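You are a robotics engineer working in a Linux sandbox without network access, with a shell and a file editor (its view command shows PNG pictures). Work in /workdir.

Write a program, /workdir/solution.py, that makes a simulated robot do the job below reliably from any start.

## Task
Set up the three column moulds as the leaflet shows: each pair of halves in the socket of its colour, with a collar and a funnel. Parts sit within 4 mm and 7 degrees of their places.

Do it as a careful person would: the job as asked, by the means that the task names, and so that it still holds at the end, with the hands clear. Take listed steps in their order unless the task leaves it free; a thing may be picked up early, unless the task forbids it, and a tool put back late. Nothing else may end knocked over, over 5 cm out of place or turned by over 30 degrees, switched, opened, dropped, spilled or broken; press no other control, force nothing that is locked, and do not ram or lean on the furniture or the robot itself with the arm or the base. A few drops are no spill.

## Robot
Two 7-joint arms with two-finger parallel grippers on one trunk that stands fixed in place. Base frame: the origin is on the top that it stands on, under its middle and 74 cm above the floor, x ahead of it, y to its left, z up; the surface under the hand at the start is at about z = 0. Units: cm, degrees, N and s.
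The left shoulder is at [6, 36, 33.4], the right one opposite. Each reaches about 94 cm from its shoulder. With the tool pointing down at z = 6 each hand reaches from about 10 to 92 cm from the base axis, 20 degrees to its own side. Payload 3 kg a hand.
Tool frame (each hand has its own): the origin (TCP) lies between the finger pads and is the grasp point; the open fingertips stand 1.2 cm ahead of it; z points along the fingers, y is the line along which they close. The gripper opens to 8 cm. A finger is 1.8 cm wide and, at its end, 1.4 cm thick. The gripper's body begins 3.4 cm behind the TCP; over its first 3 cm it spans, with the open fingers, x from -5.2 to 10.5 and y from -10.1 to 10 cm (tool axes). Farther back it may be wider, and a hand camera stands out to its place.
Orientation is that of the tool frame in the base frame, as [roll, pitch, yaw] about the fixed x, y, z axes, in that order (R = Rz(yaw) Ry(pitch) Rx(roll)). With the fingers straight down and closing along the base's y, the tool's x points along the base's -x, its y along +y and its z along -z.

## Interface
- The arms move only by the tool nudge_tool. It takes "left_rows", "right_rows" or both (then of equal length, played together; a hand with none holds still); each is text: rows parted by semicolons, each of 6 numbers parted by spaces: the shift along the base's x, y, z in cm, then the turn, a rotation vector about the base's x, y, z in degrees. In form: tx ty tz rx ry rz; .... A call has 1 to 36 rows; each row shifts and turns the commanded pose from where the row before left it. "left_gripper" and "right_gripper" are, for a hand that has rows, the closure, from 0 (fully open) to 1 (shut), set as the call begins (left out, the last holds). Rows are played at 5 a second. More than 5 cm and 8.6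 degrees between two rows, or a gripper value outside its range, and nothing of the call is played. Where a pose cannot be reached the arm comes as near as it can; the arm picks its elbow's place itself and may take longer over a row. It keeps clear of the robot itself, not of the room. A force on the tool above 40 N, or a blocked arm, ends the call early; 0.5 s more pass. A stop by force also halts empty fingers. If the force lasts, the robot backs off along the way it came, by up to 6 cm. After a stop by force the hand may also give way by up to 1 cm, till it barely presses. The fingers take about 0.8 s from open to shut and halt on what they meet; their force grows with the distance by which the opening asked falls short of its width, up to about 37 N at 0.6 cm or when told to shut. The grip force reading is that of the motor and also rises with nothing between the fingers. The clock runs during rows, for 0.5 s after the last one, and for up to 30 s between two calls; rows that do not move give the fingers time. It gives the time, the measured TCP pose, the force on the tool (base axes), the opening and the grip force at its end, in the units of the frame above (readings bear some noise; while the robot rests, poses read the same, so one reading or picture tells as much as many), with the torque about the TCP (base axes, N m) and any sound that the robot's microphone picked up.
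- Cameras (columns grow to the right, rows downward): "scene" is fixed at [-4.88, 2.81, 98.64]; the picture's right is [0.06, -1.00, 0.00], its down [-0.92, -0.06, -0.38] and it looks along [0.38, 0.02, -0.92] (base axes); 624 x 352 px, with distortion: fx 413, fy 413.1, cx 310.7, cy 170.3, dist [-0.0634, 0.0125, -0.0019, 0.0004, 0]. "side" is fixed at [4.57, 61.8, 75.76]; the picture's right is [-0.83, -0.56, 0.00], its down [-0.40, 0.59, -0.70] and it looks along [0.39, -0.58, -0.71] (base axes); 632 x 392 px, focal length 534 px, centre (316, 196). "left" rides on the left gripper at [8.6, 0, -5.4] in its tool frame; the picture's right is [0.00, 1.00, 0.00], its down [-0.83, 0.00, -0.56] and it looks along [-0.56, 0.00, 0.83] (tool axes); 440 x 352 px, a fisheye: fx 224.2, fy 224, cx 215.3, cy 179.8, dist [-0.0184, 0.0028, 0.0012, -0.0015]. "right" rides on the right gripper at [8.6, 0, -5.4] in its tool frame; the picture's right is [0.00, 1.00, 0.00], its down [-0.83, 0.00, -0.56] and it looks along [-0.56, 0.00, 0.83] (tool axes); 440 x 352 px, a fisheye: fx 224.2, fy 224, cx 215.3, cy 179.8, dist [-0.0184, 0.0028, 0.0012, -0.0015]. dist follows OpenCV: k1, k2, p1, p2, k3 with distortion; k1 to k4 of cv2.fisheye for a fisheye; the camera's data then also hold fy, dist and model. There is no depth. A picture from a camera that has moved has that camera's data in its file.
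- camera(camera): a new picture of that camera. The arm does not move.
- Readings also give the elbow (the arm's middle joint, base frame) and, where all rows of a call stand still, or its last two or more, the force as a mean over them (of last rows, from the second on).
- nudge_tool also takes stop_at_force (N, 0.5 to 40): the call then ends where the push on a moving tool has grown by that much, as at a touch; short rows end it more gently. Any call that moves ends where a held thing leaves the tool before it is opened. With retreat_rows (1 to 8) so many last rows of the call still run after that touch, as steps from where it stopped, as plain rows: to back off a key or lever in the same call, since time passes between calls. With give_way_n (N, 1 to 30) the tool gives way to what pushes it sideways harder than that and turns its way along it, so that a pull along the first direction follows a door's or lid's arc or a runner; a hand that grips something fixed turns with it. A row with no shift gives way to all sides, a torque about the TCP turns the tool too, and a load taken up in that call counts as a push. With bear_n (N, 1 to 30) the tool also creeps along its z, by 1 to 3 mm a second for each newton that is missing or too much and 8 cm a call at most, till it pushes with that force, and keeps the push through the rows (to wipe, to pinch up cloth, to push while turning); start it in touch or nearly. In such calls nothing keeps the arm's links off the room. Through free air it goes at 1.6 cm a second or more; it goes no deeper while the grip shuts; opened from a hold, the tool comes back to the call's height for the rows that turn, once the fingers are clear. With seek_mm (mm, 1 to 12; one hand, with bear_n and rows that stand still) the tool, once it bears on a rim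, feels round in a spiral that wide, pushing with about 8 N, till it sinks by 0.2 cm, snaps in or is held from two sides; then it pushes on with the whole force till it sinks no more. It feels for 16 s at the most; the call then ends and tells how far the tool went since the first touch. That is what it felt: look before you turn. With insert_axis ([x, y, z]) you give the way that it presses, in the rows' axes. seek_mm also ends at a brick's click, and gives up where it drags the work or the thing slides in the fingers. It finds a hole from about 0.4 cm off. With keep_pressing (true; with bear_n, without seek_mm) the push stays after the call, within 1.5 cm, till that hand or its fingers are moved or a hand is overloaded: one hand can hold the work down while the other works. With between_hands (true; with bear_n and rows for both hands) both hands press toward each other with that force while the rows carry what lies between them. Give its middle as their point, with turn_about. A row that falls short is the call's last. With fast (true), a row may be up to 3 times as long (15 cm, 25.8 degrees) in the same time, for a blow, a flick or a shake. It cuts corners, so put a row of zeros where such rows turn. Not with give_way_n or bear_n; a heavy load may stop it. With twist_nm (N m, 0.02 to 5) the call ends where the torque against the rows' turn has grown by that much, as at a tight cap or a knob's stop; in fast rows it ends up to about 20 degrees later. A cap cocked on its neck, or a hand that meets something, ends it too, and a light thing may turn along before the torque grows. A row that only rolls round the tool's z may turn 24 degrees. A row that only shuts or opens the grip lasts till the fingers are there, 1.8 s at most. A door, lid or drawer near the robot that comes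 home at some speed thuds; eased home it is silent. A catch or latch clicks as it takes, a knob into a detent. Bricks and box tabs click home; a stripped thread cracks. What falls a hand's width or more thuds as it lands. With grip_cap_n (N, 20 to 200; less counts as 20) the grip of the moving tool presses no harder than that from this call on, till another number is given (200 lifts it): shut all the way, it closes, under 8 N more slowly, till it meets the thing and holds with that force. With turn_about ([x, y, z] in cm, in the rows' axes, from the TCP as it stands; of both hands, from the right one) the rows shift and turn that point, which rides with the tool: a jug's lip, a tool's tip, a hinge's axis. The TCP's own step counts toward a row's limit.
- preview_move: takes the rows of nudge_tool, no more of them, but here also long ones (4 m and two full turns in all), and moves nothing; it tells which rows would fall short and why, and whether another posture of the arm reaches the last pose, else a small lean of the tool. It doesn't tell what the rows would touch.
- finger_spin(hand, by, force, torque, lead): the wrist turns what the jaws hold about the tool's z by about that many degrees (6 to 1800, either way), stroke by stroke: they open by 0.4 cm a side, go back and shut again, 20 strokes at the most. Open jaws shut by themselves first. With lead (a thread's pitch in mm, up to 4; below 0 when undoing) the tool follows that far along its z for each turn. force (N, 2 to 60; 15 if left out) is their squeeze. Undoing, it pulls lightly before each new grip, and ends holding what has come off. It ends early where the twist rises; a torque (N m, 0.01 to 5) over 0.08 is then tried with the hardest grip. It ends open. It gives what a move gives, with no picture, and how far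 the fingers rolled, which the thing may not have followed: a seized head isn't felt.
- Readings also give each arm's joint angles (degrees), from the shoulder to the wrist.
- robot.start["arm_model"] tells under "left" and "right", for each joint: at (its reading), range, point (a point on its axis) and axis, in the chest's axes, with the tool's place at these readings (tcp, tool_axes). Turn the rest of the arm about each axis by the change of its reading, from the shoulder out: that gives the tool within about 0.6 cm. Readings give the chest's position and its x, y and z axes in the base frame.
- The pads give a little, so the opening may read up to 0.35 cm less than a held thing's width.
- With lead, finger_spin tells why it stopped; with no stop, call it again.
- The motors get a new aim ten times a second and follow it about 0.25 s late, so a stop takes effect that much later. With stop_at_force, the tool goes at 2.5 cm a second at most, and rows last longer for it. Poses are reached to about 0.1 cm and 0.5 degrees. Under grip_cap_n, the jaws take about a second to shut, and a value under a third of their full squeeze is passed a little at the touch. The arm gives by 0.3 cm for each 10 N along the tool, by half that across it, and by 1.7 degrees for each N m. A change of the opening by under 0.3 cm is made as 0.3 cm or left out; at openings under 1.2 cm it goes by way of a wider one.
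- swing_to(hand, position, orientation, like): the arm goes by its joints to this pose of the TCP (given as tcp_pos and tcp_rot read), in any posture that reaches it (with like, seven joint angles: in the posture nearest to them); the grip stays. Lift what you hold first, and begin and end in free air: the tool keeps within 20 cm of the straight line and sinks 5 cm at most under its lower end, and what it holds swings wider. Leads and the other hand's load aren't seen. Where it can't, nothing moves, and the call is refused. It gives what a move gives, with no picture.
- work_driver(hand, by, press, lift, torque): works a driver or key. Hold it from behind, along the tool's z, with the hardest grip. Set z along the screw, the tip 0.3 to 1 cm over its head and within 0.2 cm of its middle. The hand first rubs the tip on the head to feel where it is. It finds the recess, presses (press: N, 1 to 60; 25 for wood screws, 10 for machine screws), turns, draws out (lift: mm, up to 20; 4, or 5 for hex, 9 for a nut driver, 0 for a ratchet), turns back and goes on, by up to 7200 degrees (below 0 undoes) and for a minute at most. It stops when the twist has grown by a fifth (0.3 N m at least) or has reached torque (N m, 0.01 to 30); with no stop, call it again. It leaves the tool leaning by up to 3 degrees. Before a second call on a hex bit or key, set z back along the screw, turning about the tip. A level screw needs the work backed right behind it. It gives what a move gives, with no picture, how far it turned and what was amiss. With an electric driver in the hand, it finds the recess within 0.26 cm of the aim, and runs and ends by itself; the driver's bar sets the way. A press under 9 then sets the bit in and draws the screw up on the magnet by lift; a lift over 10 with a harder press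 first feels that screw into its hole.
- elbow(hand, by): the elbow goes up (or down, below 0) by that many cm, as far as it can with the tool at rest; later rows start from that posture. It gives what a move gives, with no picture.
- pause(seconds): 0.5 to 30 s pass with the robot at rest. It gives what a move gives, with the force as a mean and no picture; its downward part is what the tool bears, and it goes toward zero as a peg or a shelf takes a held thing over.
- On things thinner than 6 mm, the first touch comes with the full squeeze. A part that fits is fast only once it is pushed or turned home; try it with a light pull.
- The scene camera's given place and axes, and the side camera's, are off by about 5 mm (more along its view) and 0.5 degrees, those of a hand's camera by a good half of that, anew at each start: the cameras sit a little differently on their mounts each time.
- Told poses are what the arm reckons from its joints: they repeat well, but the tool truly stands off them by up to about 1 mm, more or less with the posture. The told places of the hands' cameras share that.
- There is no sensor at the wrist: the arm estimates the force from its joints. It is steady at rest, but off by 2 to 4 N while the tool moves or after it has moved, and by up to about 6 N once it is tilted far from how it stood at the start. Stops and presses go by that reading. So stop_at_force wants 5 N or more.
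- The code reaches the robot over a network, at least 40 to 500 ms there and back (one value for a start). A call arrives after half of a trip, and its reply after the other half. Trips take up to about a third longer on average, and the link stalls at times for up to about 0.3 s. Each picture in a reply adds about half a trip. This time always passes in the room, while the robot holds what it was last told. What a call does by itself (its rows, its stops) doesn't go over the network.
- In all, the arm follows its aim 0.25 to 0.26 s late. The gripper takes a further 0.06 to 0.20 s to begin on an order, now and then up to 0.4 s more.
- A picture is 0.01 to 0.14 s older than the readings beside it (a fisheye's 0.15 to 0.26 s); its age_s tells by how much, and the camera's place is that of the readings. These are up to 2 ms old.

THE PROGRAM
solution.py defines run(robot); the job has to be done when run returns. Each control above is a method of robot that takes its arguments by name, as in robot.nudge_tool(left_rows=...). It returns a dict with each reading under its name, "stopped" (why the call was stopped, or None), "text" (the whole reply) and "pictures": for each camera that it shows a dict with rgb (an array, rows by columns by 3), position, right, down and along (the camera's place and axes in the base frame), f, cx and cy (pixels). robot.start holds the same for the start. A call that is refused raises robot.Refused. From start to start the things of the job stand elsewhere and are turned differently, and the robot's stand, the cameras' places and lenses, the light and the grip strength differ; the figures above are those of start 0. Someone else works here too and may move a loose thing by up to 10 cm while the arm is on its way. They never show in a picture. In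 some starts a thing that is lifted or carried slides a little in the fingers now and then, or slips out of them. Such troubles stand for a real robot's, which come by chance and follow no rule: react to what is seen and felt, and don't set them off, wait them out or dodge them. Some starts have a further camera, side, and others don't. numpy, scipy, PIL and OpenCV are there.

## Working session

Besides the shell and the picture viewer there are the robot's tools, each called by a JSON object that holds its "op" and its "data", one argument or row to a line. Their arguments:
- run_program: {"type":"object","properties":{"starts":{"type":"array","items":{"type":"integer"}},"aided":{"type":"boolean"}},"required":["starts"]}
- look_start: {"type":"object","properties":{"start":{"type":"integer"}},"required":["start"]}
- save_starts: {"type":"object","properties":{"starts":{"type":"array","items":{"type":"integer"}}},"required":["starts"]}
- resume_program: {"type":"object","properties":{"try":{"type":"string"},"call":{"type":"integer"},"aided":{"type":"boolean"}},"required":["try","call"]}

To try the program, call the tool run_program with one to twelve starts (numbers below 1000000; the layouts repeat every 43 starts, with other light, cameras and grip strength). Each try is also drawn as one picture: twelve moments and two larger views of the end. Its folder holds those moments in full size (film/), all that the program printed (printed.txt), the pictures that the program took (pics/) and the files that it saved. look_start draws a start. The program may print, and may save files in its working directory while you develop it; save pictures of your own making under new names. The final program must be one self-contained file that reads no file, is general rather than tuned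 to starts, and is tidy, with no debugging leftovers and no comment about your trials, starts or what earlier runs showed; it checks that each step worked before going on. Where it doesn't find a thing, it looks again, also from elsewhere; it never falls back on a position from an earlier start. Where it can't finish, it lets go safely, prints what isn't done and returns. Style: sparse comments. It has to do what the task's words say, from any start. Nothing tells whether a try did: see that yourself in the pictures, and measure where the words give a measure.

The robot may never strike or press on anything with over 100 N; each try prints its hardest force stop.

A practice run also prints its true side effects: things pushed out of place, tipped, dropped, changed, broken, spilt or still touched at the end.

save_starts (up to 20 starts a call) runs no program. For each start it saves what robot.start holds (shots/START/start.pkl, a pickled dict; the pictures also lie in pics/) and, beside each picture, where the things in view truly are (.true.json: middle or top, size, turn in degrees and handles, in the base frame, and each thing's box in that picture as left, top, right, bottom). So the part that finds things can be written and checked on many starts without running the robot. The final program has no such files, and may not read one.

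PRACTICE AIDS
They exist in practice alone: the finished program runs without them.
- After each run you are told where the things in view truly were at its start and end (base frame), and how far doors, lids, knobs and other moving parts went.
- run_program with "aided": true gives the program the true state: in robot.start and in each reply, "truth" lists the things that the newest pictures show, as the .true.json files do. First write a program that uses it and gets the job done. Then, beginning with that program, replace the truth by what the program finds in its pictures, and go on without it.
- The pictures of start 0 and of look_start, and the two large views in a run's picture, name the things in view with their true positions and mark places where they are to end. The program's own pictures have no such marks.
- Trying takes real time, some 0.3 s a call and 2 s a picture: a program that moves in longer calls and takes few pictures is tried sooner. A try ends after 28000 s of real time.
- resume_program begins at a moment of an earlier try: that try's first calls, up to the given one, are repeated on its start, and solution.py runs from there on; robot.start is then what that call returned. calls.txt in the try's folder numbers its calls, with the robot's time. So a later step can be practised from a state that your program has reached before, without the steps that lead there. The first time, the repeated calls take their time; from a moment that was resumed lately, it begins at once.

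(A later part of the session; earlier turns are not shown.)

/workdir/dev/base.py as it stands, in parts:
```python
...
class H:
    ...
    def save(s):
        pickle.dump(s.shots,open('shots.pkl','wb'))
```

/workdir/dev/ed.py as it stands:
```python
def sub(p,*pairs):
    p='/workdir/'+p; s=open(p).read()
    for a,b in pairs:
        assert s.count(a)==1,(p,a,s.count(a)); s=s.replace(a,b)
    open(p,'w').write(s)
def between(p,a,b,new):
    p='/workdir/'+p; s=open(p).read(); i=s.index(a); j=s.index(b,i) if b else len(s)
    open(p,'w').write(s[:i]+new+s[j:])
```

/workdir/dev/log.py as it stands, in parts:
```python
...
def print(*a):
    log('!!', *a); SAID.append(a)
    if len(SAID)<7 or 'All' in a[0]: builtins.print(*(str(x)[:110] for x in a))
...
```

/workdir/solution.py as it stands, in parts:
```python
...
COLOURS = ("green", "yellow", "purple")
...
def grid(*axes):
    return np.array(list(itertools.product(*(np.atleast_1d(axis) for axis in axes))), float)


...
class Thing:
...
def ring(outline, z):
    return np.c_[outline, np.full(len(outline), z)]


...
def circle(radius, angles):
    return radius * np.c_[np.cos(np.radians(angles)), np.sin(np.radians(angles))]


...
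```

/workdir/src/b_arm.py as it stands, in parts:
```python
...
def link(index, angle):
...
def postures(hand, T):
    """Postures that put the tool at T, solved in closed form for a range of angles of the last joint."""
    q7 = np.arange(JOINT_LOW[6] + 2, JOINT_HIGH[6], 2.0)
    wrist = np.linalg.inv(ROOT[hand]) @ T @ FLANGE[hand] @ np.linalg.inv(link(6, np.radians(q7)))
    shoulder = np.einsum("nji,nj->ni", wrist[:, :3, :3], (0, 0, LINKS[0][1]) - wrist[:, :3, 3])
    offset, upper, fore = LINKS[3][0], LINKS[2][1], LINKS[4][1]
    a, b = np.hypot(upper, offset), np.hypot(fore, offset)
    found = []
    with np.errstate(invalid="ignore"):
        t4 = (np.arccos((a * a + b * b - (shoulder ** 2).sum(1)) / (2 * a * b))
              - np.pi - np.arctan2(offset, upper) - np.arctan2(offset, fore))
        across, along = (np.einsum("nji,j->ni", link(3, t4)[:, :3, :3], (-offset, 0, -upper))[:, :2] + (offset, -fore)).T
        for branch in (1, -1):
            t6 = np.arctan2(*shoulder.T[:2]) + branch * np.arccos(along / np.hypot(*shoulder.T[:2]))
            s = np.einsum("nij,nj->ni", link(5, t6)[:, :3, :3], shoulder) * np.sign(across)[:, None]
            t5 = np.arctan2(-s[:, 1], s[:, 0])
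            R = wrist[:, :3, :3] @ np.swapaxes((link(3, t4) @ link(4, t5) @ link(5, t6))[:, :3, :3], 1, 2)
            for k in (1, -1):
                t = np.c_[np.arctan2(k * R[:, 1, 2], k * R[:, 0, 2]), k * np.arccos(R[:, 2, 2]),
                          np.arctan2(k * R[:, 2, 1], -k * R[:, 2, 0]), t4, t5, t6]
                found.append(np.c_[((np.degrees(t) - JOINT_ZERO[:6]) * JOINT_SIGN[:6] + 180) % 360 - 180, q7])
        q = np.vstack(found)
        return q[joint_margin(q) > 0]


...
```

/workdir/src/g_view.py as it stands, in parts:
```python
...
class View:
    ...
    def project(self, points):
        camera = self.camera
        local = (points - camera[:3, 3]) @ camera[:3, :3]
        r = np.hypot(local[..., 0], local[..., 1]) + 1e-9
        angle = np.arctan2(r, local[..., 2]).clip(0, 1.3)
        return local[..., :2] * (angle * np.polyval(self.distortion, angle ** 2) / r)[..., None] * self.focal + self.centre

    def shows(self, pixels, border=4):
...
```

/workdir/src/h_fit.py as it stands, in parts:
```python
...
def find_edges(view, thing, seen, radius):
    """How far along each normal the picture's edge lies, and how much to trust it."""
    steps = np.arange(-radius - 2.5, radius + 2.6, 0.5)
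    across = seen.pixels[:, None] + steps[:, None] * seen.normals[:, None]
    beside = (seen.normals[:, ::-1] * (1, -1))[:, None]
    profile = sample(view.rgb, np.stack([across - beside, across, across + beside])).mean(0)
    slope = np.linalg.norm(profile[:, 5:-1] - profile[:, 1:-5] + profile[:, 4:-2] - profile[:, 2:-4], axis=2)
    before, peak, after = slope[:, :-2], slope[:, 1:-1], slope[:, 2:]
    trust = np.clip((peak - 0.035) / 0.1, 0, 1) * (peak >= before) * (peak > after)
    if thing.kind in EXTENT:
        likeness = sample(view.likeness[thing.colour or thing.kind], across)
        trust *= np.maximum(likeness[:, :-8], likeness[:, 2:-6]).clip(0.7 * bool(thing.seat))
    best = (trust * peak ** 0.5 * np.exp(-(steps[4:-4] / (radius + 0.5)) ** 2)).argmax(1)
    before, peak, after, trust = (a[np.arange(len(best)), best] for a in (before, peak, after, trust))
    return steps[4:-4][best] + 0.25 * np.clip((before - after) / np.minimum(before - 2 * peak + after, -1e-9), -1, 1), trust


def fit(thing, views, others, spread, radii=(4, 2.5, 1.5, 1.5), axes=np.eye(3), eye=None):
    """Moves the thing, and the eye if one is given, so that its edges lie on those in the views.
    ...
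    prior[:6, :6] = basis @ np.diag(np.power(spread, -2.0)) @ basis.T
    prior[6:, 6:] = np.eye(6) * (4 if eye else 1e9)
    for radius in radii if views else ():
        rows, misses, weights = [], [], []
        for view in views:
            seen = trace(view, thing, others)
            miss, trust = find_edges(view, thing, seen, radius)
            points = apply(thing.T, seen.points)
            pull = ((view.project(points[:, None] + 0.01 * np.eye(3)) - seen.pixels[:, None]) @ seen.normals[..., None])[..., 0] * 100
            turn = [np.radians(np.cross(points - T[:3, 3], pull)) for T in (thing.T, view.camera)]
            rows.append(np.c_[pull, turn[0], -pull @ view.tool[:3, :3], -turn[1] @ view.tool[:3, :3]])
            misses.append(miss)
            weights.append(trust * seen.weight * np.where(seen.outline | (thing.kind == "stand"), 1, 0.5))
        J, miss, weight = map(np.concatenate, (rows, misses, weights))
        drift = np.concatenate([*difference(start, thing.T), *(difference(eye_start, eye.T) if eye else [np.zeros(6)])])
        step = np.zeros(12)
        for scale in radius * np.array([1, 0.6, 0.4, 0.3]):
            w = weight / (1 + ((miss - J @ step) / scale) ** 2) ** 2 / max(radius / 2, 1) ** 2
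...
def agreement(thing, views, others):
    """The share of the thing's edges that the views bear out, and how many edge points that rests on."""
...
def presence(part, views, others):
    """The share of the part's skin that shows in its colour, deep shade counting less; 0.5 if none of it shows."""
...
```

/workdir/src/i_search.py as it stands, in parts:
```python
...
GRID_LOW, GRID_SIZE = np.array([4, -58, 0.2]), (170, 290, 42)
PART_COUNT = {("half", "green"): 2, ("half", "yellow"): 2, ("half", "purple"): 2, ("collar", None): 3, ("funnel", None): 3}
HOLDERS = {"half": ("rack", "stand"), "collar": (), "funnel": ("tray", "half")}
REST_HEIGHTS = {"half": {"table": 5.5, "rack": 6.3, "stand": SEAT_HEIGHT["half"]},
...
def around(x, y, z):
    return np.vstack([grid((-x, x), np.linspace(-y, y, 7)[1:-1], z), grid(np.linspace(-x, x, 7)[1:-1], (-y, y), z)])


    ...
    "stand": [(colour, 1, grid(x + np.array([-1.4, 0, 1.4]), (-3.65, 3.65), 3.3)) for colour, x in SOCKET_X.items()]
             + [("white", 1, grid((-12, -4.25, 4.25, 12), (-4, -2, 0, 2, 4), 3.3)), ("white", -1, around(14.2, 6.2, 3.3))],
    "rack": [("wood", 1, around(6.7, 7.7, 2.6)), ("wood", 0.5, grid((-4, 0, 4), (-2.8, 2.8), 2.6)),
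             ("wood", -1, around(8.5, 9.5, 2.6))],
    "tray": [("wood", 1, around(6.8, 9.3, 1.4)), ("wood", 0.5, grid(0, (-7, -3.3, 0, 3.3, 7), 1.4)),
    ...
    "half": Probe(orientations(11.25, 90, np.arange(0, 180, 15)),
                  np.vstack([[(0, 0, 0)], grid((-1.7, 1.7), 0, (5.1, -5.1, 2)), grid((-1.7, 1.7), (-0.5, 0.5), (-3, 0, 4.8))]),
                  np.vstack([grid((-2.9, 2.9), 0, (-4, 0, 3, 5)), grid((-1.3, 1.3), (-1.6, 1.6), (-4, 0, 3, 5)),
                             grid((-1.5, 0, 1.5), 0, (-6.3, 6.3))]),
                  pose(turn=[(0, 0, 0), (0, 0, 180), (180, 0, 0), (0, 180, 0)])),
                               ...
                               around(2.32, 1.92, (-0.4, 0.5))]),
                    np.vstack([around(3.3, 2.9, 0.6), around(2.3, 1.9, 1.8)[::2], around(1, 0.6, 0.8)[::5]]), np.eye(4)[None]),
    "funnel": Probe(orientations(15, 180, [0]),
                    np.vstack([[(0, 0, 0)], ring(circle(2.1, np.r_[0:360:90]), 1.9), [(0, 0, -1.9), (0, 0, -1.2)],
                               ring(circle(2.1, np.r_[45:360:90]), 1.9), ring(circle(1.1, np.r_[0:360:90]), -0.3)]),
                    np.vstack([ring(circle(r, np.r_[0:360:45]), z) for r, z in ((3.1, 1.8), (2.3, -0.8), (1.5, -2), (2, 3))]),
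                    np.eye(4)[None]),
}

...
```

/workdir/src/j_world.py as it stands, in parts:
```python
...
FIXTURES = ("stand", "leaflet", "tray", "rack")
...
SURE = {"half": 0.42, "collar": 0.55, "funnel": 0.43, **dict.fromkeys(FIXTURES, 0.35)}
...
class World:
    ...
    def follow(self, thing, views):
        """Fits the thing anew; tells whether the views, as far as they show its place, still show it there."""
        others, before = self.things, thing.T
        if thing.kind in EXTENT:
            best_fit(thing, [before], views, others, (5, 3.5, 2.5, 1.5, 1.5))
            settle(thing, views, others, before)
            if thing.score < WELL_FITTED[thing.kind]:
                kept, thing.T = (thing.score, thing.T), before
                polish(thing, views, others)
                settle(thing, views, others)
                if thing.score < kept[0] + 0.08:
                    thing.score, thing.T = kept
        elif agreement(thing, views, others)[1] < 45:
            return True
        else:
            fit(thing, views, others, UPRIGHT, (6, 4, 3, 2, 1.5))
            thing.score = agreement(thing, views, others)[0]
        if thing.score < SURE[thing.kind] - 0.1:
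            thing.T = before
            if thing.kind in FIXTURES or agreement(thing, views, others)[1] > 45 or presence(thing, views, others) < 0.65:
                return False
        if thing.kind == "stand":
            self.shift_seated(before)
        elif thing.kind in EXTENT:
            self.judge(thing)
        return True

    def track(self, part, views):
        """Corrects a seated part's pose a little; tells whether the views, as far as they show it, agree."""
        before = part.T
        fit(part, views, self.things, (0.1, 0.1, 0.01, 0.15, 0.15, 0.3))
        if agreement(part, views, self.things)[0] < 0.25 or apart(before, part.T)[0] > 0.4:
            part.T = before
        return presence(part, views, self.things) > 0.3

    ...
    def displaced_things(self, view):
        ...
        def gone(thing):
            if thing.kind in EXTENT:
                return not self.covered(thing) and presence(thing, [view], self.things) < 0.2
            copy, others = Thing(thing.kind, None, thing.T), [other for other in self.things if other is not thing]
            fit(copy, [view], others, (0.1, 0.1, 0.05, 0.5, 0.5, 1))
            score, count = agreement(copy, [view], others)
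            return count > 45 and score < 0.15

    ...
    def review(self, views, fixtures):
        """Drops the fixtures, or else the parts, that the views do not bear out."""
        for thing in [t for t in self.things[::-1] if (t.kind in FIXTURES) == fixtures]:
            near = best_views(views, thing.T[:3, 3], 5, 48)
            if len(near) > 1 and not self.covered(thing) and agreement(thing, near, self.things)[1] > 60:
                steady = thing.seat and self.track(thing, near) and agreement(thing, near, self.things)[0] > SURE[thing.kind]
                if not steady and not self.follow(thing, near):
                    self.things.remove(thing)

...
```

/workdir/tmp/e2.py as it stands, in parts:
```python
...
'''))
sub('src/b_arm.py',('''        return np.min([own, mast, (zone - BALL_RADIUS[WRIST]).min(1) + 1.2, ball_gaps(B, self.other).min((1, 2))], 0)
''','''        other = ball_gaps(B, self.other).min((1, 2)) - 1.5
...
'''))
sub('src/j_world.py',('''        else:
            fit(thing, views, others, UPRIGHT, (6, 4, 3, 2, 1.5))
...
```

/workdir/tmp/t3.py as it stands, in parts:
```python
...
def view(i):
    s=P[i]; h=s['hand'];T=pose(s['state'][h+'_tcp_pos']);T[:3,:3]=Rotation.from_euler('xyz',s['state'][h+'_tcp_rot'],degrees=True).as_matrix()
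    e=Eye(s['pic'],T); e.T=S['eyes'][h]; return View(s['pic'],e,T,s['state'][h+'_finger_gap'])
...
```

View /workdir/start0/pics/000_side.png

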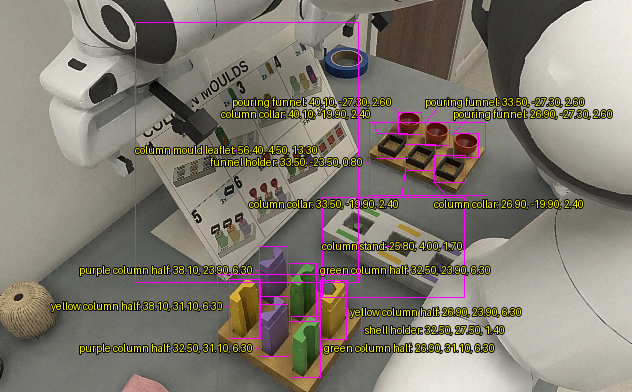

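```bash
cd /workdir; cp -r src tmp/src_before_tidy; python - <<'E'
import sys; sys.path.insert(0,'dev')
from ed import sub
sub('src/b_arm.py',
("""        across, along = (np.einsum("nji,j->ni", link(3, t4)[:, :3, :3], (-offset, 0, -upper))[:, :2] + (offset, -fore)).T
""","""        upper_arm = np.einsum("nji,j->ni", link(3, t4)[:, :3, :3], (-offset, 0, -upper))
        across, along = (upper_arm[:, :2] + (offset, -fore)).T
"""))
sub('src/g_view.py',
("""        return local[..., :2] * (angle * np.polyval(self.distortion, angle ** 2) / r)[..., None] * self.focal + self.centre
""","""        scale = angle * np.polyval(self.distortion, angle ** 2) / r
        return local[..., :2] * scale[..., None] * self.focal + self.centre
"""))
sub('src/h_fit.py',
("""    return steps[4:-4][best] + 0.25 * np.clip((before - after) / np.minimum(before - 2 * peak + after, -1e-9), -1, 1), trust
""","""    curvature = np.minimum(before - 2 * peak + after, -1e-9)
    return steps[4:-4][best] + 0.25 * np.clip((before - after) / curvature, -1, 1), trust
"""),
("""            pull = ((view.project(points[:, None] + 0.01 * np.eye(3)) - seen.pixels[:, None]) @ seen.normals[..., None])[..., 0] * 100
""","""            flow = view.project(points[:, None] + 0.01 * np.eye(3)) - seen.pixels[:, None]
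            pull = (flow @ seen.normals[..., None])[..., 0] * 100
"""))
sub('src/i_search.py',
("""PART_COUNT = {("half", "green"): 2, ("half", "yellow"): 2, ("half", "purple"): 2, ("collar", None): 3, ("funnel", None): 3}
""","""PART_COUNT = {**{("half", colour): 2 for colour in COLOURS}, ("collar", None): 3, ("funnel", None): 3}
"""),
("""             + [("white", 1, grid((-12, -4.25, 4.25, 12), (-4, -2, 0, 2, 4), 3.3)), ("white", -1, around(14.2, 6.2, 3.3))],
""","""             + [("white", 1, grid((-12, -4.25, 4.25, 12), (-4, -2, 0, 2, 4), 3.3)),
                ("white", -1, around(14.2, 6.2, 3.3))],
"""),
("""                  np.vstack([[(0, 0, 0)], grid((-1.7, 1.7), 0, (5.1, -5.1, 2)), grid((-1.7, 1.7), (-0.5, 0.5), (-3, 0, 4.8))]),
""","""                  np.vstack([[(0, 0, 0)], grid((-1.7, 1.7), 0, (5.1, -5.1, 2)),
                             grid((-1.7, 1.7), (-0.5, 0.5), (-3, 0, 4.8))]),
"""),
("""                    np.vstack([around(3.3, 2.9, 0.6), around(2.3, 1.9, 1.8)[::2], around(1, 0.6, 0.8)[::5]]), np.eye(4)[None]),
""","""                    np.vstack([around(3.3, 2.9, 0.6), around(2.3, 1.9, 1.8)[::2], around(1, 0.6, 0.8)[::5]]),
                    np.eye(4)[None]),
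"""),
("""                    np.vstack([ring(circle(r, np.r_[0:360:45]), z) for r, z in ((3.1, 1.8), (2.3, -0.8), (1.5, -2), (2, 3))]),
""","""                    np.vstack([ring(circle(r, np.r_[0:360:45]), z)
                               for r, z in ((3.1, 1.8), (2.3, -0.8), (1.5, -2), (2, 3))]),
"""))
sub('src/j_world.py',
("""            if thing.kind in FIXTURES or agreement(thing, views, others)[1] > 45 or presence(thing, views, others) < 0.65:
""","""            in_plain_view = thing.kind in FIXTURES or agreement(thing, views, others)[1] > 45
            if in_plain_view or presence(thing, views, others) < 0.65:
"""),
("""                steady = thing.seat and self.track(thing, near) and agreement(thing, near, self.things)[0] > SURE[thing.kind]
""","""                steady = (thing.seat and self.track(thing, near)
                          and agreement(thing, near, self.things)[0] > SURE[thing.kind])
"""),
("""            copy, others = Thing(thing.kind, None, thing.T), [other for other in self.things if other is not thing]
            fit(copy, [view], others, (0.1, 0.1, 0.05, 0.5, 0.5, 1))
            score, count = agreement(copy, [view], others)
""","""            trial, others = copy.copy(thing), [other for other in self.things if other is not thing]
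            fit(trial, [view], others, (0.1, 0.1, 0.05, 0.5, 0.5, 1))
            score, count = agreement(trial, [view], others)
"""))
E
awk 'length>120{print FILENAME":"FNR": "length}' src/*.py; sh dev/build.sh final; tail -5 solution.py; python -c "
import solution as s; print(s.PART_COUNT)"
```

```text
1995 solution.py
    job = Job(robot)
    try:
        job.work()
    finally:
        job.finish()
{('half', 'green'): 2, ('half', 'yellow'): 2, ('half', 'purple'): 2, ('collar', None): 3, ('funnel', None): 3}
```

{"op": "run_program", "data": {
  "starts": [246,251,252,253,255,256],
  "aided": false
}}

```text
start 246: the program ran to its end; ended at 842 s after 523 calls; force stops 0; side effects: none; picture: runs/032_start246/film.png
truly, at the start (base frame, cm): column stand middle [25.7, -0.6, 1.7], turned 83.0 degrees; green column half middle [26.9, 31.1, 6.3], turned -90.0 degrees; green column half middle [32.5, 23.9, 6.3], turned -90.0 degrees; column collar middle [23.2, -19.9, 2.4], turned 7.0 degrees; pouring funnel middle [26.7, -27.8, 2.6], turned 92.0 degrees; yellow column half middle [26.9, 23.9, 6.3], turned 90.0 degrees; yellow column half middle [38.1, 31.1, 6.3], turned -90.0 degrees; column collar middle [33.2, -19.0, 2.4], turned -140.0 degrees; pouring funnel middle [33.3, -27.7, 2.6], turned 92.0 degrees; purple column half middle [32.5, 31.1, 6.3], turned 90.0 degrees; purple column half middle [38.1, 23.9, 6.3], turned 90.0 degrees; column collar middle [40.4, -18.1, 2.4], turned -88.0 degrees; pouring funnel middle [39.9, -27.5, 2.6], turned 92.0 degrees; shell holder middle [32.5, 27.5, 1.4], turned -90.0 degrees; column mould leaflet middle [57.0, 1.6, 13.3], turned -96.0 degrees; ball of twine middle [68.0, 49.0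, 3.5], turned 120.0 degrees
truly, at the end (base frame, cm): column stand middle [25.7, -0.6, 1.7], turned 83.0 degrees; green column half middle [25.6, -9.1, 6.7], turned -97.0 degrees; green column half middle [23.8, -8.9, 6.7], turned 83.0 degrees; column collar middle [26.6, 7.8, 11.2], turned -97.0 degrees; pouring funnel middle [26.6, 7.7, 13.2], turned 84.0 degrees; yellow column half middle [24.8, -0.5, 6.7], turned 83.0 degrees; yellow column half middle [26.6, -0.7, 6.7], turned -97.0 degrees; column collar middle [25.7, -0.6, 11.2], turned -96.0 degrees; pouring funnel middle [25.7, -0.7, 13.2], turned 81.0 degrees; purple column half middle [27.6, 7.7, 6.7], turned -97.0 degrees; purple column half middle [25.8, 7.9, 6.7], turned 83.0 degrees; column collar middle [24.7, -9.0, 11.2], turned -98.0 degrees; pouring funnel middle [24.8, -9.1, 13.2], turned 82.0 degrees
Setback: the right hand did not get there: stopped in row 3 (right hand): the held thing left the tool; the commanded pose is now the measured one
All three moulds are set up.

start 251: the program ran to its end; ended at 765 s after 535 calls; force stops 0; side effects: none; picture: runs/032_start251/film.png
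truly, at the start (base frame, cm): column stand middle [23.1, 6.7, 1.7], turned 173.0 degrees; green column half middle [33.1, 36.1, 5.5], turned 180.0 degrees; green column half middle [27.5, 23.9, 6.3], turned -90.0 degrees; column collar middle [21.9, -19.9, 2.4], turned -90.0 degrees; pouring funnel middle [21.9, -27.3, 2.6], turned 90.0 degrees; yellow column half middle [21.9, 23.9, 6.3], turned 90.0 degrees; yellow column half middle [33.1, 31.1, 6.3], turned -90.0 degrees; column collar middle [28.7, -18.6, 2.4], turned -78.0 degrees; pouring funnel middle [28.5, -27.3, 2.6], turned 90.0 degrees; purple column half middle [27.5, 31.1, 6.3], turned 90.0 degrees; purple column half middle [33.1, 23.9, 6.3], turned 90.0 degrees; column collar middle [35.1, -19.9, 2.4], turned -90.0 degrees; pouring funnel middle [35.1, -27.3, 2.6], turned 90.0 degrees; column mould leaflet middle [51.8, 0.6, 13.3], turned -84.0 degrees; ball of twine middle [63.0, 49.0, 3.5], turned 120.0 degrees; shell holder middle [27.5, 27.5, 1.4], turned -90.0 degrees
truly, at the end (base frame, cm): column stand middle [23.1, 6.7, 1.7], turned 173.0 degrees; green column half middle [31.4, 4.7, 6.7], turned 173.0 degrees; green column half middle [31.7, 6.5, 6.7], turned -7.0 degrees; column collar middle [14.7, 7.8, 11.2], turned 173.0 degrees; pouring funnel middle [14.7, 7.7, 13.2], turned -40.0 degrees; yellow column half middle [23.0, 5.8, 6.7], turned 173.0 degrees; yellow column half middle [23.2, 7.6, 6.7], turned -7.0 degrees; column collar middle [31.5, 5.6, 11.2], turned -8.0 degrees; pouring funnel middle [23.2, 6.6, 13.2], turned 85.0 degrees; purple column half middle [14.8, 8.7, 6.7], turned -7.0 degrees; purple column half middle [14.5, 6.9, 6.7], turned 172.0 degrees; column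 collar middle [23.2, 6.7, 11.2], turned -7.0 degrees; pouring funnel middle [31.5, 5.6, 13.2], turned 80.0 degrees
All three moulds are set up.

start 252: the program ran to its end; ended at 887 s after 514 calls; force stops 0; side effects: none; picture: runs/032_start252/film.png
truly, at the start (base frame, cm): column stand middle [27.7, 5.5, 1.7], turned -176.0 degrees; green column half middle [21.9, 31.1, 6.3], turned -90.0 degrees; green column half middle [27.5, 23.9, 6.3], turned -90.0 degrees; column collar middle [19.3, -19.9, 2.4], turned 173.0 degrees; pouring funnel middle [21.4, -26.0, 2.6], turned 84.0 degrees; yellow column half middle [21.9, 23.9, 6.3], turned 90.0 degrees; yellow column half middle [33.1, 31.1, 6.3], turned -90.0 degrees; column collar middle [28.7, -19.3, 2.4], turned -96.0 degrees; pouring funnel middle [27.9, -26.6, 2.6], turned 84.0 degrees; purple column half middle [27.5, 31.1, 6.3], turned 90.0 degrees; purple column half middle [33.1, 23.9, 6.3], turned 90.0 degrees; column collar middle [35.3, -20.0, 2.4], turned -96.0 degrees; pouring funnel middle [34.5, -27.3, 2.6], turned 84.0 degrees; column mould leaflet middle [53.2, 0.0, 13.3], turned -91.0 degrees; shell holder middle [27.5, 27.5, 1.4], turned -90.0 degrees; ball of twine middle [63.0, 49.0, 3.5], turned 120.0 degrees
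truly, at the end (base frame, cm): column stand middle [27.7, 5.5, 1.7], turned -176.0 degrees; green column half middle [36.3, 5.2, 6.7], turned -176.0 degrees; green column half middle [36.1, 7.0, 6.7], turned 4.0 degrees; column collar middle [19.3, 4.9, 11.2], turned 4.0 degrees; pouring funnel middle [19.3, 4.9, 13.2], turned 66.0 degrees; yellow column half middle [27.7, 6.4, 6.7], turned 4.0 degrees; yellow column half middle [27.8, 4.6, 6.7], turned -176.0 degrees; column collar middle [36.2, 6.1, 11.2], turned 4.0 degrees; pouring funnel middle [27.8, 5.4, 13.2], turned 92.0 degrees; purple column half middle [19.2, 5.8, 6.7], turned 4.0 degrees; purple column half middle [19.3, 4.0, 6.7], turned -176.0 degrees; column collar middle [27.7, 5.5, 11.2], turned -176.0 degrees; pouring funnel middle [36.3, 6.0, 13.2], turned 87.0 degrees
Setback: the green half has left the fingers
Setback: the right arm was stopped: stopped (right hand): the held thing left the tool; the commanded pose is now the measured one
All three moulds are set up.

start 253: the program ran to its end; ended at 788 s after 510 calls; force stops 0; side effects: none; picture: runs/032_start253/film.png
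truly, at the start (base frame, cm): column stand middle [28.0, -5.9, 1.7], turned 146.0 degrees; green column half middle [26.4, 31.2, 5.5], turned -179.0 degrees; green column half middle [32.5, 18.9, 6.3], turned -90.0 degrees; column collar middle [27.4, -23.0, 2.4], turned -91.0 degrees; pouring funnel middle [27.3, -30.4, 2.6], turned 89.0 degrees; yellow column half middle [26.9, 18.9, 6.3], turned 90.0 degrees; yellow column half middle [38.1, 26.1, 6.3], turned -90.0 degrees; column collar middle [34.0, -23.1, 2.4], turned -91.0 degrees; pouring funnel middle [33.9, -30.5, 2.6], turned 89.0 degrees; purple column half middle [32.5, 26.1, 6.3], turned 90.0 degrees; purple column half middle [38.1, 18.9, 6.3], turned 90.0 degrees; column collar middle [40.6, -23.2, 2.4], turned -91.0 degrees; pouring funnel middle [40.5, -30.6, 2.6], turned 89.0 degrees; column mould leaflet middle [58.5, -16.3, 13.3], turned -95.0 degrees; funnel holder middle [33.9, -26.7, 0.8], turned -91.0 degrees; ball of twine middle [68.0, 44.0, 3.5], turned 120.0 degrees
truly, at the end (base frame, cm): column stand middle [28.0, -5.9, 1.7], turned 146.0 degrees; green column half middle [34.5, -11.4, 6.7], turned 147.0 degrees; green column half middle [35.5, -9.9, 6.7], turned -33.0 degrees; column collar middle [35.0, -10.7, 11.2], turned -33.0 degrees; pouring funnel middle [20.9, -1.2, 13.2], turned 87.0 degrees; yellow column half middle [27.5, -6.7, 6.7], turned 146.0 degrees; yellow column half middle [28.5, -5.2, 6.7], turned -34.0 degrees; column collar middle [28.0, -6.0, 11.2], turned -34.0 degrees; pouring funnel middle [28.0, -6.1, 13.2], turned 79.0 degrees; purple column half middle [21.4, -0.4, 6.7], turned -34.0 degrees; purple column half middle [20.4, -1.9, 6.7], turned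 146.0 degrees; column collar middle [20.9, -1.2, 11.2], turned -34.0 degrees; pouring funnel middle [35.0, -10.8, 13.2], turned 93.0 degrees
Setback: the right hand did not get there: stopped in row 5 (right hand): the held thing left the tool; the commanded pose is now the measured one
All three moulds are set up.

start 255: the program ran to its end; ended at 734 s after 516 calls; force stops 0; side effects: none; picture: runs/032_start255/film.png
truly, at the start (base frame, cm): column stand middle [26.8, 8.4, 1.7], turned 77.0 degrees; green column half middle [21.9, 36.1, 6.3], turned -90.0 degrees; green column half middle [27.5, 28.9, 6.3], turned -90.0 degrees; column collar middle [21.9, -14.9, 2.4], turned -90.0 degrees; pouring funnel middle [21.9, -22.3, 2.6], turned 90.0 degrees; yellow column half middle [21.9, 28.9, 6.3], turned 90.0 degrees; yellow column half middle [33.1, 36.1, 6.3], turned -90.0 degrees; column collar middle [28.6, -12.4, 2.4], turned -171.0 degrees; pouring funnel middle [28.5, -22.3, 2.6], turned 90.0 degrees; purple column half middle [27.5, 36.1, 6.3], turned 90.0 degrees; purple column half middle [33.1, 28.9, 6.3], turned 90.0 degrees; column collar middle [37.5, -15.1, 2.4], turned 140.0 degrees; pouring funnel middle [35.1, -22.3, 2.6], turned 90.0 degrees; column mould leaflet middle [53.6, 0.2, 13.3], turned -89.0 degrees; ball of twine middle [63.0, 54.0, 3.5], turned 120.0 degrees; pen pot middle [62.5, 65.0, 4.9], turned 90.0 degrees
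truly, at the end (base frame, cm): column stand middle [26.8, 8.4, 1.7], turned 77.0 degrees; green column half middle [25.9, -0.1, 6.7], turned -103.0 degrees; green column half middle [24.1, 0.3, 6.7], turned 77.0 degrees; column collar middle [26.8, 8.5, 11.2], turned 77.0 degrees; pouring funnel middle [25.0, 0.1, 13.2], turned 98.0 degrees; yellow column half middle [25.9, 8.6, 6.7], turned 77.0 degrees; yellow column half middle [27.7, 8.2, 6.7], turned -103.0 degrees; column collar middle [28.6, 16.7, 11.2], turned 77.0 degrees; pouring funnel middle [28.7, 16.7, 13.2], turned 38.0 degrees; purple column half middle [27.7, 16.9, 6.7], turned 77.0 degrees; purple column half middle [29.5, 16.5, 6.7], turned -103.0 degrees; column collar middle [25.1, 0.2, 11.2], turned 77.0 degrees; pouring funnel middle [26.8, 8.4, 13.2], turned 85.0 degrees; pink face cloth middle [31.0, 59.4, 1.8], its own corners [[28.5, 61.0, 0.3], [18.4, 58.6, 0.5], [22.4, 56.9, 2.3], [38.0, 51.6, 0.3]], 36% lying open
Setback: the funnel is not where it was
All three moulds are set up.

start 256: the program ran to its end; ended at 833 s after 512 calls; force stops 0; side effects: none; picture: runs/032_start256/film.png
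truly, at the start (base frame, cm): column stand middle [26.4, 15.8, 1.7], turned -20.0 degrees; green column half middle [26.9, 41.1, 6.3], turned -90.0 degrees; green column half middle [32.5, 33.9, 6.3], turned -90.0 degrees; column collar middle [26.8, -7.9, 2.4], turned -90.0 degrees; pouring funnel middle [26.8, -15.3, 2.6], turned 90.0 degrees; yellow column half middle [26.9, 33.9, 6.3], turned 90.0 degrees; yellow column half middle [38.1, 41.1, 6.3], turned -90.0 degrees; column collar middle [33.4, -8.0, 2.4], turned -90.0 degrees; pouring funnel middle [33.4, -15.4, 2.6], turned 90.0 degrees; purple column half middle [32.5, 41.1, 6.3], turned 90.0 degrees; purple column half middle [38.1, 33.9, 6.3], turned 90.0 degrees; column collar middle [40.0, -8.0, 2.4], turned -90.0 degrees; pouring funnel middle [40.0, -15.4, 2.6], turned 90.0 degrees; column mould leaflet middle [56.6, 6.9, 13.3], turned -88.0 degrees; pink face cloth middle [36.0, 64.4, 1.8], its own corners [[33.5, 66.0, 0.3], [23.4, 63.6, 0.5], [27.4, 61.9, 2.3], [43.0, 56.6, 0.3]], 36% lying open; shell holder middle [32.5, 37.5, 1.4], turned -90.0 degrees
truly, at the end (base frame, cm): column stand middle [26.4, 15.8, 1.7], turned -20.0 degrees; green column half middle [18.8, 19.7, 6.7], turned -20.0 degrees; green column half middle [18.1, 18.0, 6.7], turned 160.0 degrees; column collar middle [26.3, 15.8, 11.2], turned -20.0 degrees; pouring funnel middle [34.3, 12.8, 13.2], turned 103.0 degrees; yellow column half middle [26.7, 16.7, 6.7], turned -20.0 degrees; yellow column half middle [26.0, 15.0, 6.7], turned 160.0 degrees; column collar middle [18.5, 18.9, 11.2], turned -20.0 degrees; pouring funnel middle [26.4, 15.9, 13.2], turned 104.0 degrees; purple column half middle [34.0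, 12.1, 6.7], turned 160.0 degrees; purple column half middle [34.6, 13.8, 6.7], turned -20.0 degrees; column collar middle [34.4, 12.9, 11.2], turned -20.0 degrees; pouring funnel middle [18.4, 18.9, 13.2], turned -112.0 degrees; pink face cloth middle [36.0, 64.4, 1.8], its own corners [[33.5, 66.0, 0.3], [23.4, 63.6, 0.5], [27.4, 61.9, 2.3], [43.0, 56.6, 0.3]], 36% lying open
All three moulds are set up.
```

```bash
cd /workdir; for s in 246 252 253; do echo == $s; ls runs/032_start$s | tr '\n' ' '; echo; head -c 600 runs/032_start$s/calls.txt; echo; grep -n -i 'left the\|stopp' runs/032_start$s/calls.txt | cut -c1-220 | head -40; done
```

```text
== 246
calls.txt film film.png pics printed.txt solution.py 
1 1.9 s nudge_tool
2 3.4 s nudge_tool
3 5.5 s swing_to
4 7.5 s swing_to
5 10.8 s swing_to
6 12.0 s pause
7 12.2 s camera
8 16.0 s swing_to
9 17.2 s pause
10 17.4 s camera
11 21.3 s swing_to
12 22.5 s pause
13 22.7 s camera
14 25.3 s swing_to
15 26.6 s pause
16 26.8 s camera
17 30.8 s swing_to
18 32.0 s pause
19 32.2 s camera
20 35.9 s swing_to
21 38.4 s swing_to
22 40.2 s swing_to
23 42.1 s swing_to
24 43.2 s swing_to
25 44.5 s pause
26 44.7 s camera
27 48.5 s swing_to
28 50.9 s swing_to
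29 52.1 s pause
30 52.3 s camera
31 55.6 s swing_to
32 58.7 s swing_to
33 60.0 s pause
34 60.2 s camera
35 
== 252
calls.txt film film.png pics printed.txt solution.py 
1 1.5 s nudge_tool
2 3.3 s nudge_tool
3 4.6 s swing_to
4 6.7 s swing_to
5 9.2 s swing_to
6 12.6 s swing_to
7 14.0 s pause
8 14.3 s camera
9 18.2 s swing_to
10 19.5 s pause
11 19.9 s camera
12 23.9 s swing_to
13 25.2 s pause
14 25.6 s camera
15 28.3 s swing_to
16 29.7 s pause
17 30.1 s camera
18 34.2 s swing_to
19 35.5 s pause
20 35.8 s camera
21 39.1 s swing_to
22 41.8 s swing_to
23 43.8 s swing_to
24 45.8 s swing_to
25 47.0 s swing_to
26 48.3 s pause
27 48.6 s camera
28 53.7 s swing_to
29 55.7 s swing_to
30 57.8 s swing_to
31 59.2 s pause
32 59.6 s camera
33 62.8 s swing_to
34 65.7 s swing_to
== 253
calls.txt film film.png pics printed.txt solution.py 
1 1.4 s nudge_tool
2 2.9 s nudge_tool
3 5.7 s swing_to
4 7.7 s swing_to
5 10.8 s swing_to
6 11.9 s pause
7 12.1 s camera
8 15.8 s swing_to
9 17.0 s pause
10 17.2 s camera
11 21.0 s swing_to
12 22.2 s pause
13 22.4 s camera
14 24.9 s swing_to
15 26.1 s pause
16 26.3 s camera
17 30.1 s swing_to
18 31.3 s pause
19 31.5 s camera
20 35.0 s swing_to
21 37.5 s swing_to
22 39.3 s swing_to
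23 41.2 s swing_to
24 42.2 s swing_to
25 43.4 s pause
26 43.6 s camera
27 47.2 s swing_to
28 48.9 s swing_to
29 50.1 s pause
30 50.2 s camera
31 52.9 s swing_to
32 54.6 s swing_to
33 56.4 s swing_to
34 57.6 s pause
3
```

View /workdir/runs/032_start252/film.png

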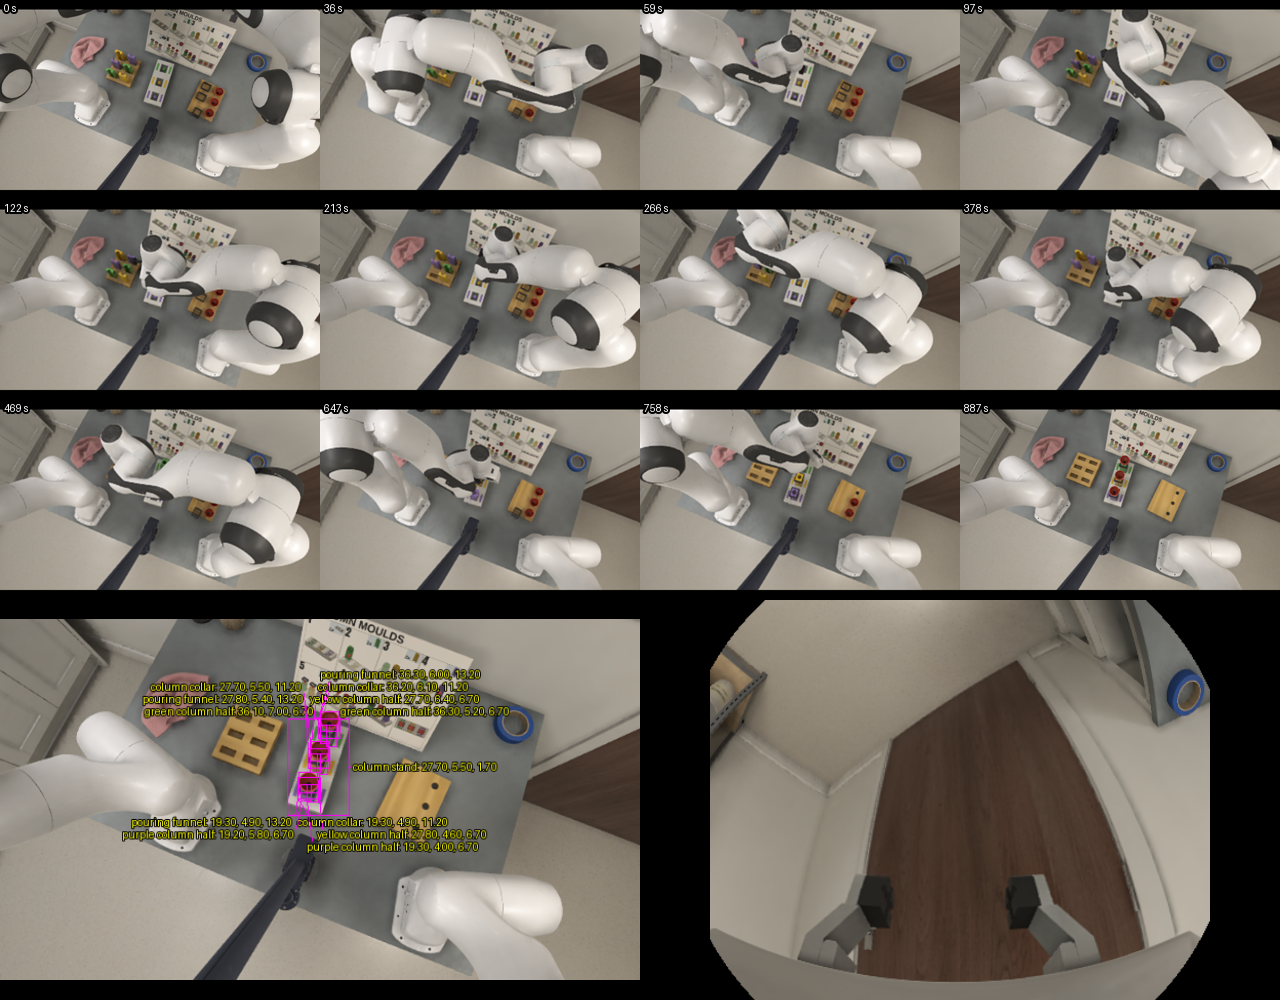

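```bash
cd /workdir; for s in 246 252 253; do echo == $s; ls runs/032_start$s/pics | wc -l; ls runs/032_start$s/pics | head -6; done; cat runs/032_start252/pics/$(ls runs/032_start252/pics | grep json | sed -n 30p); echo; python - <<'E'
import re
for s in (246,252,253):
    L=[l.split() for l in open(f'/workdir/runs/032_start{s}/calls.txt')]
    print(s,' '.join((l[3][0] if l[3][0]!='c' else f'c[{l[0]}@{float(l[1]):.0f}]') for l in L if l[3][0]!='p'))
E
for d in runs/02[3-7]_* runs/031_*; do n=$(grep -c 'left the' $d/log.txt); echo -n "$(basename $d):$n "; done
```

```text
== 246
252
000_left.json
000_left.png
000_right.json
000_right.png
000_scene.json
000_scene.png
== 252
252
000_left.json
000_left.png
000_right.json
000_right.png
000_scene.json
000_scene.png
== 253
248
000_left.json
000_left.png
000_right.json
000_right.png
000_scene.json
000_scene.png
{"position": [19.11, 23.87, 31.15], "right": [0.0036, 1.0, -0.0004], "down": [0.8291, -0.0028, 0.5591], "along": [0.5591, -0.0024, -0.8291], "f": 224.2, "cx": 215.3, "cy": 179.8, "fy": 224.0, "dist": [-0.0184, 0.0028, 0.0012, -0.0015], "model": "fisheye", "age_s": 0.186}
246 n n s s s c[7@12] s c[10@17] s c[13@23] s c[16@27] s c[19@32] s s s s s c[26@45] s s c[30@52] s s c[34@60] s s s s c[40@73] s c[43@78] s s c[47@87] s s c[51@93] s c[54@98] s s s c[59@106] s s s s c[65@114] s s c[69@122] s s n c[74@161] n c[77@165] n n n n n s n c[86@179] s c[89@184] s s c[93@190] s s n c[98@201] n c[101@204] n n n n n c[108@214] s s c[112@220] n n c[116@227] n c[119@230] n n n c[124@241] n c[127@244] s s n c[132@253] n c[135@257] n n n n n c[142@266] s s s c[147@274] n n c[151@281] n c[154@285] n n n c[159@296] n c[162@299] s s s n c[168@309] n c[171@312] n n n n n c[178@323] s c[181@327] n n c[185@334] n c[188@338] n n n c[193@348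] n c[196@352] s s n c[201@360] n c[204@363] n n n n n c[211@373] s s c[215@379] n n c[219@386] n c[222@390] n n c[226@396] n c[229@399] n n n c[234@410] n c[237@413] s s n c[242@424] n c[245@427] n n n n n c[252@437] s c[255@441] n n c[259@448] n c[262@452] n n n c[267@462] n c[270@465] s s n c[275@476] n c[278@479] n n n n n c[285@490] s s c[289@498] n n c[293@505] n c[296@509] n n n c[301@520] n c[304@523] s n c[308@529] n c[311@532] n n n n n c[318@542] s s c[322@548] n n c[326@552] n c[329@555] n n n c[334@565] n c[337@568] s s s s s n c[345@586] n c[348@590] n n n n n c[355@598] s c[358@602] n n c[362@606] n c[365@610] n n n c[370@620] n c[373@622] s n c[377@628] n c[380@632] n n n n n c[387@641] s s c[391@651] n n c[395@654] n c[398@658] n n n c[403@668] n c[406@670] s s n c[411@678] n c[414@682] n n n n n c[421@692] s c[424@696] n n c[428@701] n c[431@705] n n n c[436@713] n c[439@716] s n c[443@722] n c[446@726] n n n n n c[453@737] s s c[457@742] n n c[461@747] n c[464@751] n n n c[469@760] n c[472@762] s s n c[477@770] n c[480@774] n n n n n c[487@784] s s c[491@790] n n c[495@795] n c[498@799] n n n c[503@808] n c[506@810] s n c[510@817] s c[513@822] s s s s c[519@831] s s s s
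252 n n s s s s c[8@14] s c[11@20] s c[14@26] s c[17@30] s c[20@36] s s s s s c[27@49] s s s c[32@60] s s c[36@67] s s s s s c[43@82] s c[46@87] s s c[50@97] s s c[54@103] s c[57@109] s s s c[62@116] s s c[66@122] s s c[70@130] s s s c[75@167] s n c[79@183] n c[82@187] n n n n n c[89@198] s s c[93@204] n n c[97@211] n c[100@215] n n n c[105@226] n c[108@230] s n c[112@239] n c[115@243] n n n n n c[122@253] s s n c[127@260] s c[130@266] s c[133@271] s s n c[138@285] n c[141@289] n n n n n c[148@300] s c[151@305] n n c[155@313] n c[158@317] n n n c[163@328] n c[166@332] s n c[170@339] n c[173@342] n n n n n c[180@354] s s c[184@360] n n c[188@368] n c[191@372] n n n c[196@383] n c[199@387] s s n c[204@395] n c[207@399] n n n n n c[214@409] s s c[218@415] n n c[222@423] n c[225@427] n n n c[230@438] n c[233@442] s s n c[238@451] n c[241@454] n n n n n c[248@466] s s s c[253@473] n n c[257@481] n c[260@485] n n n c[265@496] n c[268@500] s n c[272@507] n c[275@511] n n n n n c[282@521] s c[285@526] n n c[289@534] n c[292@538] n n n c[297@549] n c[300@553] s s s s n c[307@567] n c[310@571] n n n n n c[317@581] s c[320@586] n n c[324@590] n c[327@594] n n n c[332@604] n c[335@607] s n c[339@614] n c[342@618] n n n n n c[349@628] s c[352@633] n n c[356@638] n c[359@642] n n n c[364@652] n c[367@655] s n c[371@662] n c[374@666] n n n n n c[381@676] s s c[385@684] n n c[389@689] n c[392@693] n n n c[397@703] n c[400@706] s s n c[405@717] n c[408@722] n n n n n c[415@732] s s c[419@738] n n c[423@743] n c[426@747] n n n c[431@757] n c[434@760] s n c[438@766] n c[441@770] n n n n n c[448@782] s s c[452@788] n n c[456@794] n c[459@798] n n n c[464@807] n c[467@810] s s n c[472@819] n c[475@823] n n n n n c[482@835] s s s c[487@842] n n c[491@847] n c[494@851] n n n c[499@861] n c[502@864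] s n c[506@870] s c[509@875] s c[512@881] s s
253 n n s s s c[7@12] s c[10@17] s c[13@22] s c[16@26] s c[19@32] s s s s s c[26@44] s s c[30@50] s s s c[35@58] s s s s c[41@69] s c[44@74] s s c[48@83] s s c[52@88] s c[55@93] s s s c[60@100] s s s s c[66@108] s s c[70@116] s s s n c[76@154] n c[79@157] n n n n n c[86@166] s s c[90@172] n n c[94@179] n c[97@182] n n n c[102@192] n c[105@195] s n c[109@203] n c[112@206] n n n n n c[119@216] s c[122@220] n n c[126@227] n c[129@230] n n n c[134@240] n c[137@244] s n c[141@251] n c[144@254] n n n n n c[151@266] s c[154@270] n n c[158@277] n c[161@281] n n n c[166@291] n c[169@294] s s n c[174@302] n c[177@306] n n n n n c[184@315] s s c[188@320] n n c[192@328] n c[195@331] n n n c[200@341] n c[203@344] s n c[207@351] n c[210@354] n n n n n s n c[219@368] s c[222@374] s c[225@379] s n c[229@385] n c[232@388] n n n n n c[239@399] s s c[243@404] n n c[247@411] n c[250@414] n n n c[255@424] n c[258@427] s s n c[263@437] n c[266@440] n n n n n c[273@450] s s c[277@456] n n c[281@463] n c[284@468] n n n c[289@478] n c[292@481] s s s s n c[299@498] n c[302@501] n n n n n c[309@510] s c[312@513] n n c[316@517] n c[319@520] n n n c[324@530] n c[327@532] s s n c[332@543] n c[335@547] n n n n n c[342@556] s c[345@560] n n c[349@563] n c[352@567] n n n c[357@576] n c[360@579] s n c[364@586] n c[367@590] n n n n n c[374@599] s s c[378@604] n n c[382@608] n c[385@612] n n n c[390@621] n c[393@623] s s n c[398@631] n c[401@634] n n n n n c[408@644] s c[411@648] n n c[415@653] n c[418@656] n n n c[423@665] n c[426@668] s n c[430@673] n c[433@677] n n n n n c[440@687] s s c[444@692] n n c[448@697] n c[451@700] n n n c[456@709] n c[459@712] s s n c[464@719] n c[467@723] n n n n n c[474@733] s s c[478@739] n n c[482@744] n c[485@747] n n n c[490@756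] n c[493@759] s n c[497@765] s c[500@770] s s s c[505@778] s s s s s
023_start144:2 023_start148:0 023_start155:0 023_start161:0 023_start163:0 023_start184:0 024_start155: 025_start155: 026_start163:0 026_start229:0 026_start231:0 026_start238:0 026_start248:0 026_start254:0 027_start223:0 027_start226:2 027_start232:0 027_start235:3 027_start236:0 027_start237:0 031_start239:0 031_start240:0 031_start242:0 031_start243:0 031_start244:0 031_start245:2 grep: runs/024_start155/log.txt: No such file or directory
grep: runs/025_start155/log.txt: No such file or directory
```

```bash
cd /workdir; python - <<'E'
import glob,re
from PIL import Image, ImageDraw
def cams(s):
    L=[l.split() for l in open(f'runs/032_start{s}/calls.txt')]
    return [(int(l[0]),float(l[1])) for l in L if l[3]=='camera']
for s in (246,252,253):
    f=sorted(glob.glob(f'runs/032_start{s}/pics/*.png'))
    print(s,len(cams(s)),len(f),[x.split('/')[-1] for x in f[:8]],f[-1])
E
```

```text
246 122 126 ['000_left.png', '000_right.png', '000_scene.png', '000_side.png', '009_left.png', '013_left.png', '017_left.png', '021_left.png'] runs/032_start246/pics/571_left.png
252 122 126 ['000_left.png', '000_right.png', '000_scene.png', '000_side.png', '010_left.png', '014_left.png', '018_left.png', '022_left.png'] runs/032_start252/pics/563_left.png
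253 120 124 ['000_left.png', '000_right.png', '000_scene.png', '000_side.png', '009_left.png', '013_left.png', '017_left.png', '021_left.png'] runs/032_start253/pics/556_left.png
```

```bash
cd /workdir; cat > tmp/sheet.py <<'E'
import glob,sys
from PIL import Image, ImageDraw
def sheet(rows,out,scale=0.6):
    W,H=int(440*scale),int(352*scale)
    cols=max(len(r[1]) for r in rows)
    im=Image.new('RGB',(W*cols,H*len(rows)))
    for j,(run,calls) in enumerate(rows):
        L=[l.split() for l in open(f'runs/{run}/calls.txt')]
        cams=[int(l[0]) for l in L if l[3]=='camera']
        f=[x for x in sorted(glob.glob(f'runs/{run}/pics/*.png')) if '/000_' not in x]
        for i,c in enumerate(calls):
            p=Image.open(f[cams.index(c)]).resize((W,H),Image.LANCZOS)
            ImageDraw.Draw(p).text((4,4),f'{run[-3:]} c{c}',fill=(255,255,0))
            im.paste(p,(i*W,j*H))
    im.save(out)
if __name__=='__main__':
    sheet([('032_start246',[74,77,86,89,93,98]),('032_start252',[112,115,122,127,130,133]),('032_start253',[207,210,219,222,225,229])],'tmp/a.png')
E
python tmp/sheet.py; sed -n 76,86p runs/032_start246/calls.txt; echo; sed -n 114,128p runs/032_start252/calls.txt; echo; sed -n 209,220p runs/032_start253/calls.txt
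```

```text
76 164.9 s pause
77 165.2 s camera
78 166.3 s nudge_tool
79 168.4 s nudge_tool
80 170.2 s nudge_tool
81 171.5 s nudge_tool
82 173.3 s nudge_tool
83 175.6 s swing_to
84 177.7 s nudge_tool
85 178.9 s pause
86 179.1 s camera

114 242.4 s pause
115 242.7 s camera
116 244.0 s nudge_tool
117 246.1 s nudge_tool
118 247.9 s nudge_tool
119 249.3 s nudge_tool
120 251.2 s nudge_tool
121 252.6 s pause
122 252.9 s camera
123 254.0 s swing_to
124 256.0 s swing_to
125 258.2 s nudge_tool
126 259.7 s pause
127 260.0 s camera
128 264.2 s swing_to

209 354.1 s pause
210 354.3 s camera
211 355.4 s nudge_tool
212 358.5 s nudge_tool
213 360.2 s nudge_tool
214 361.5 s nudge_tool
215 362.9 s nudge_tool
216 365.1 s swing_to
217 367.0 s nudge_tool
218 368.2 s pause
219 368.4 s camera
220 372.1 s swing_to
```

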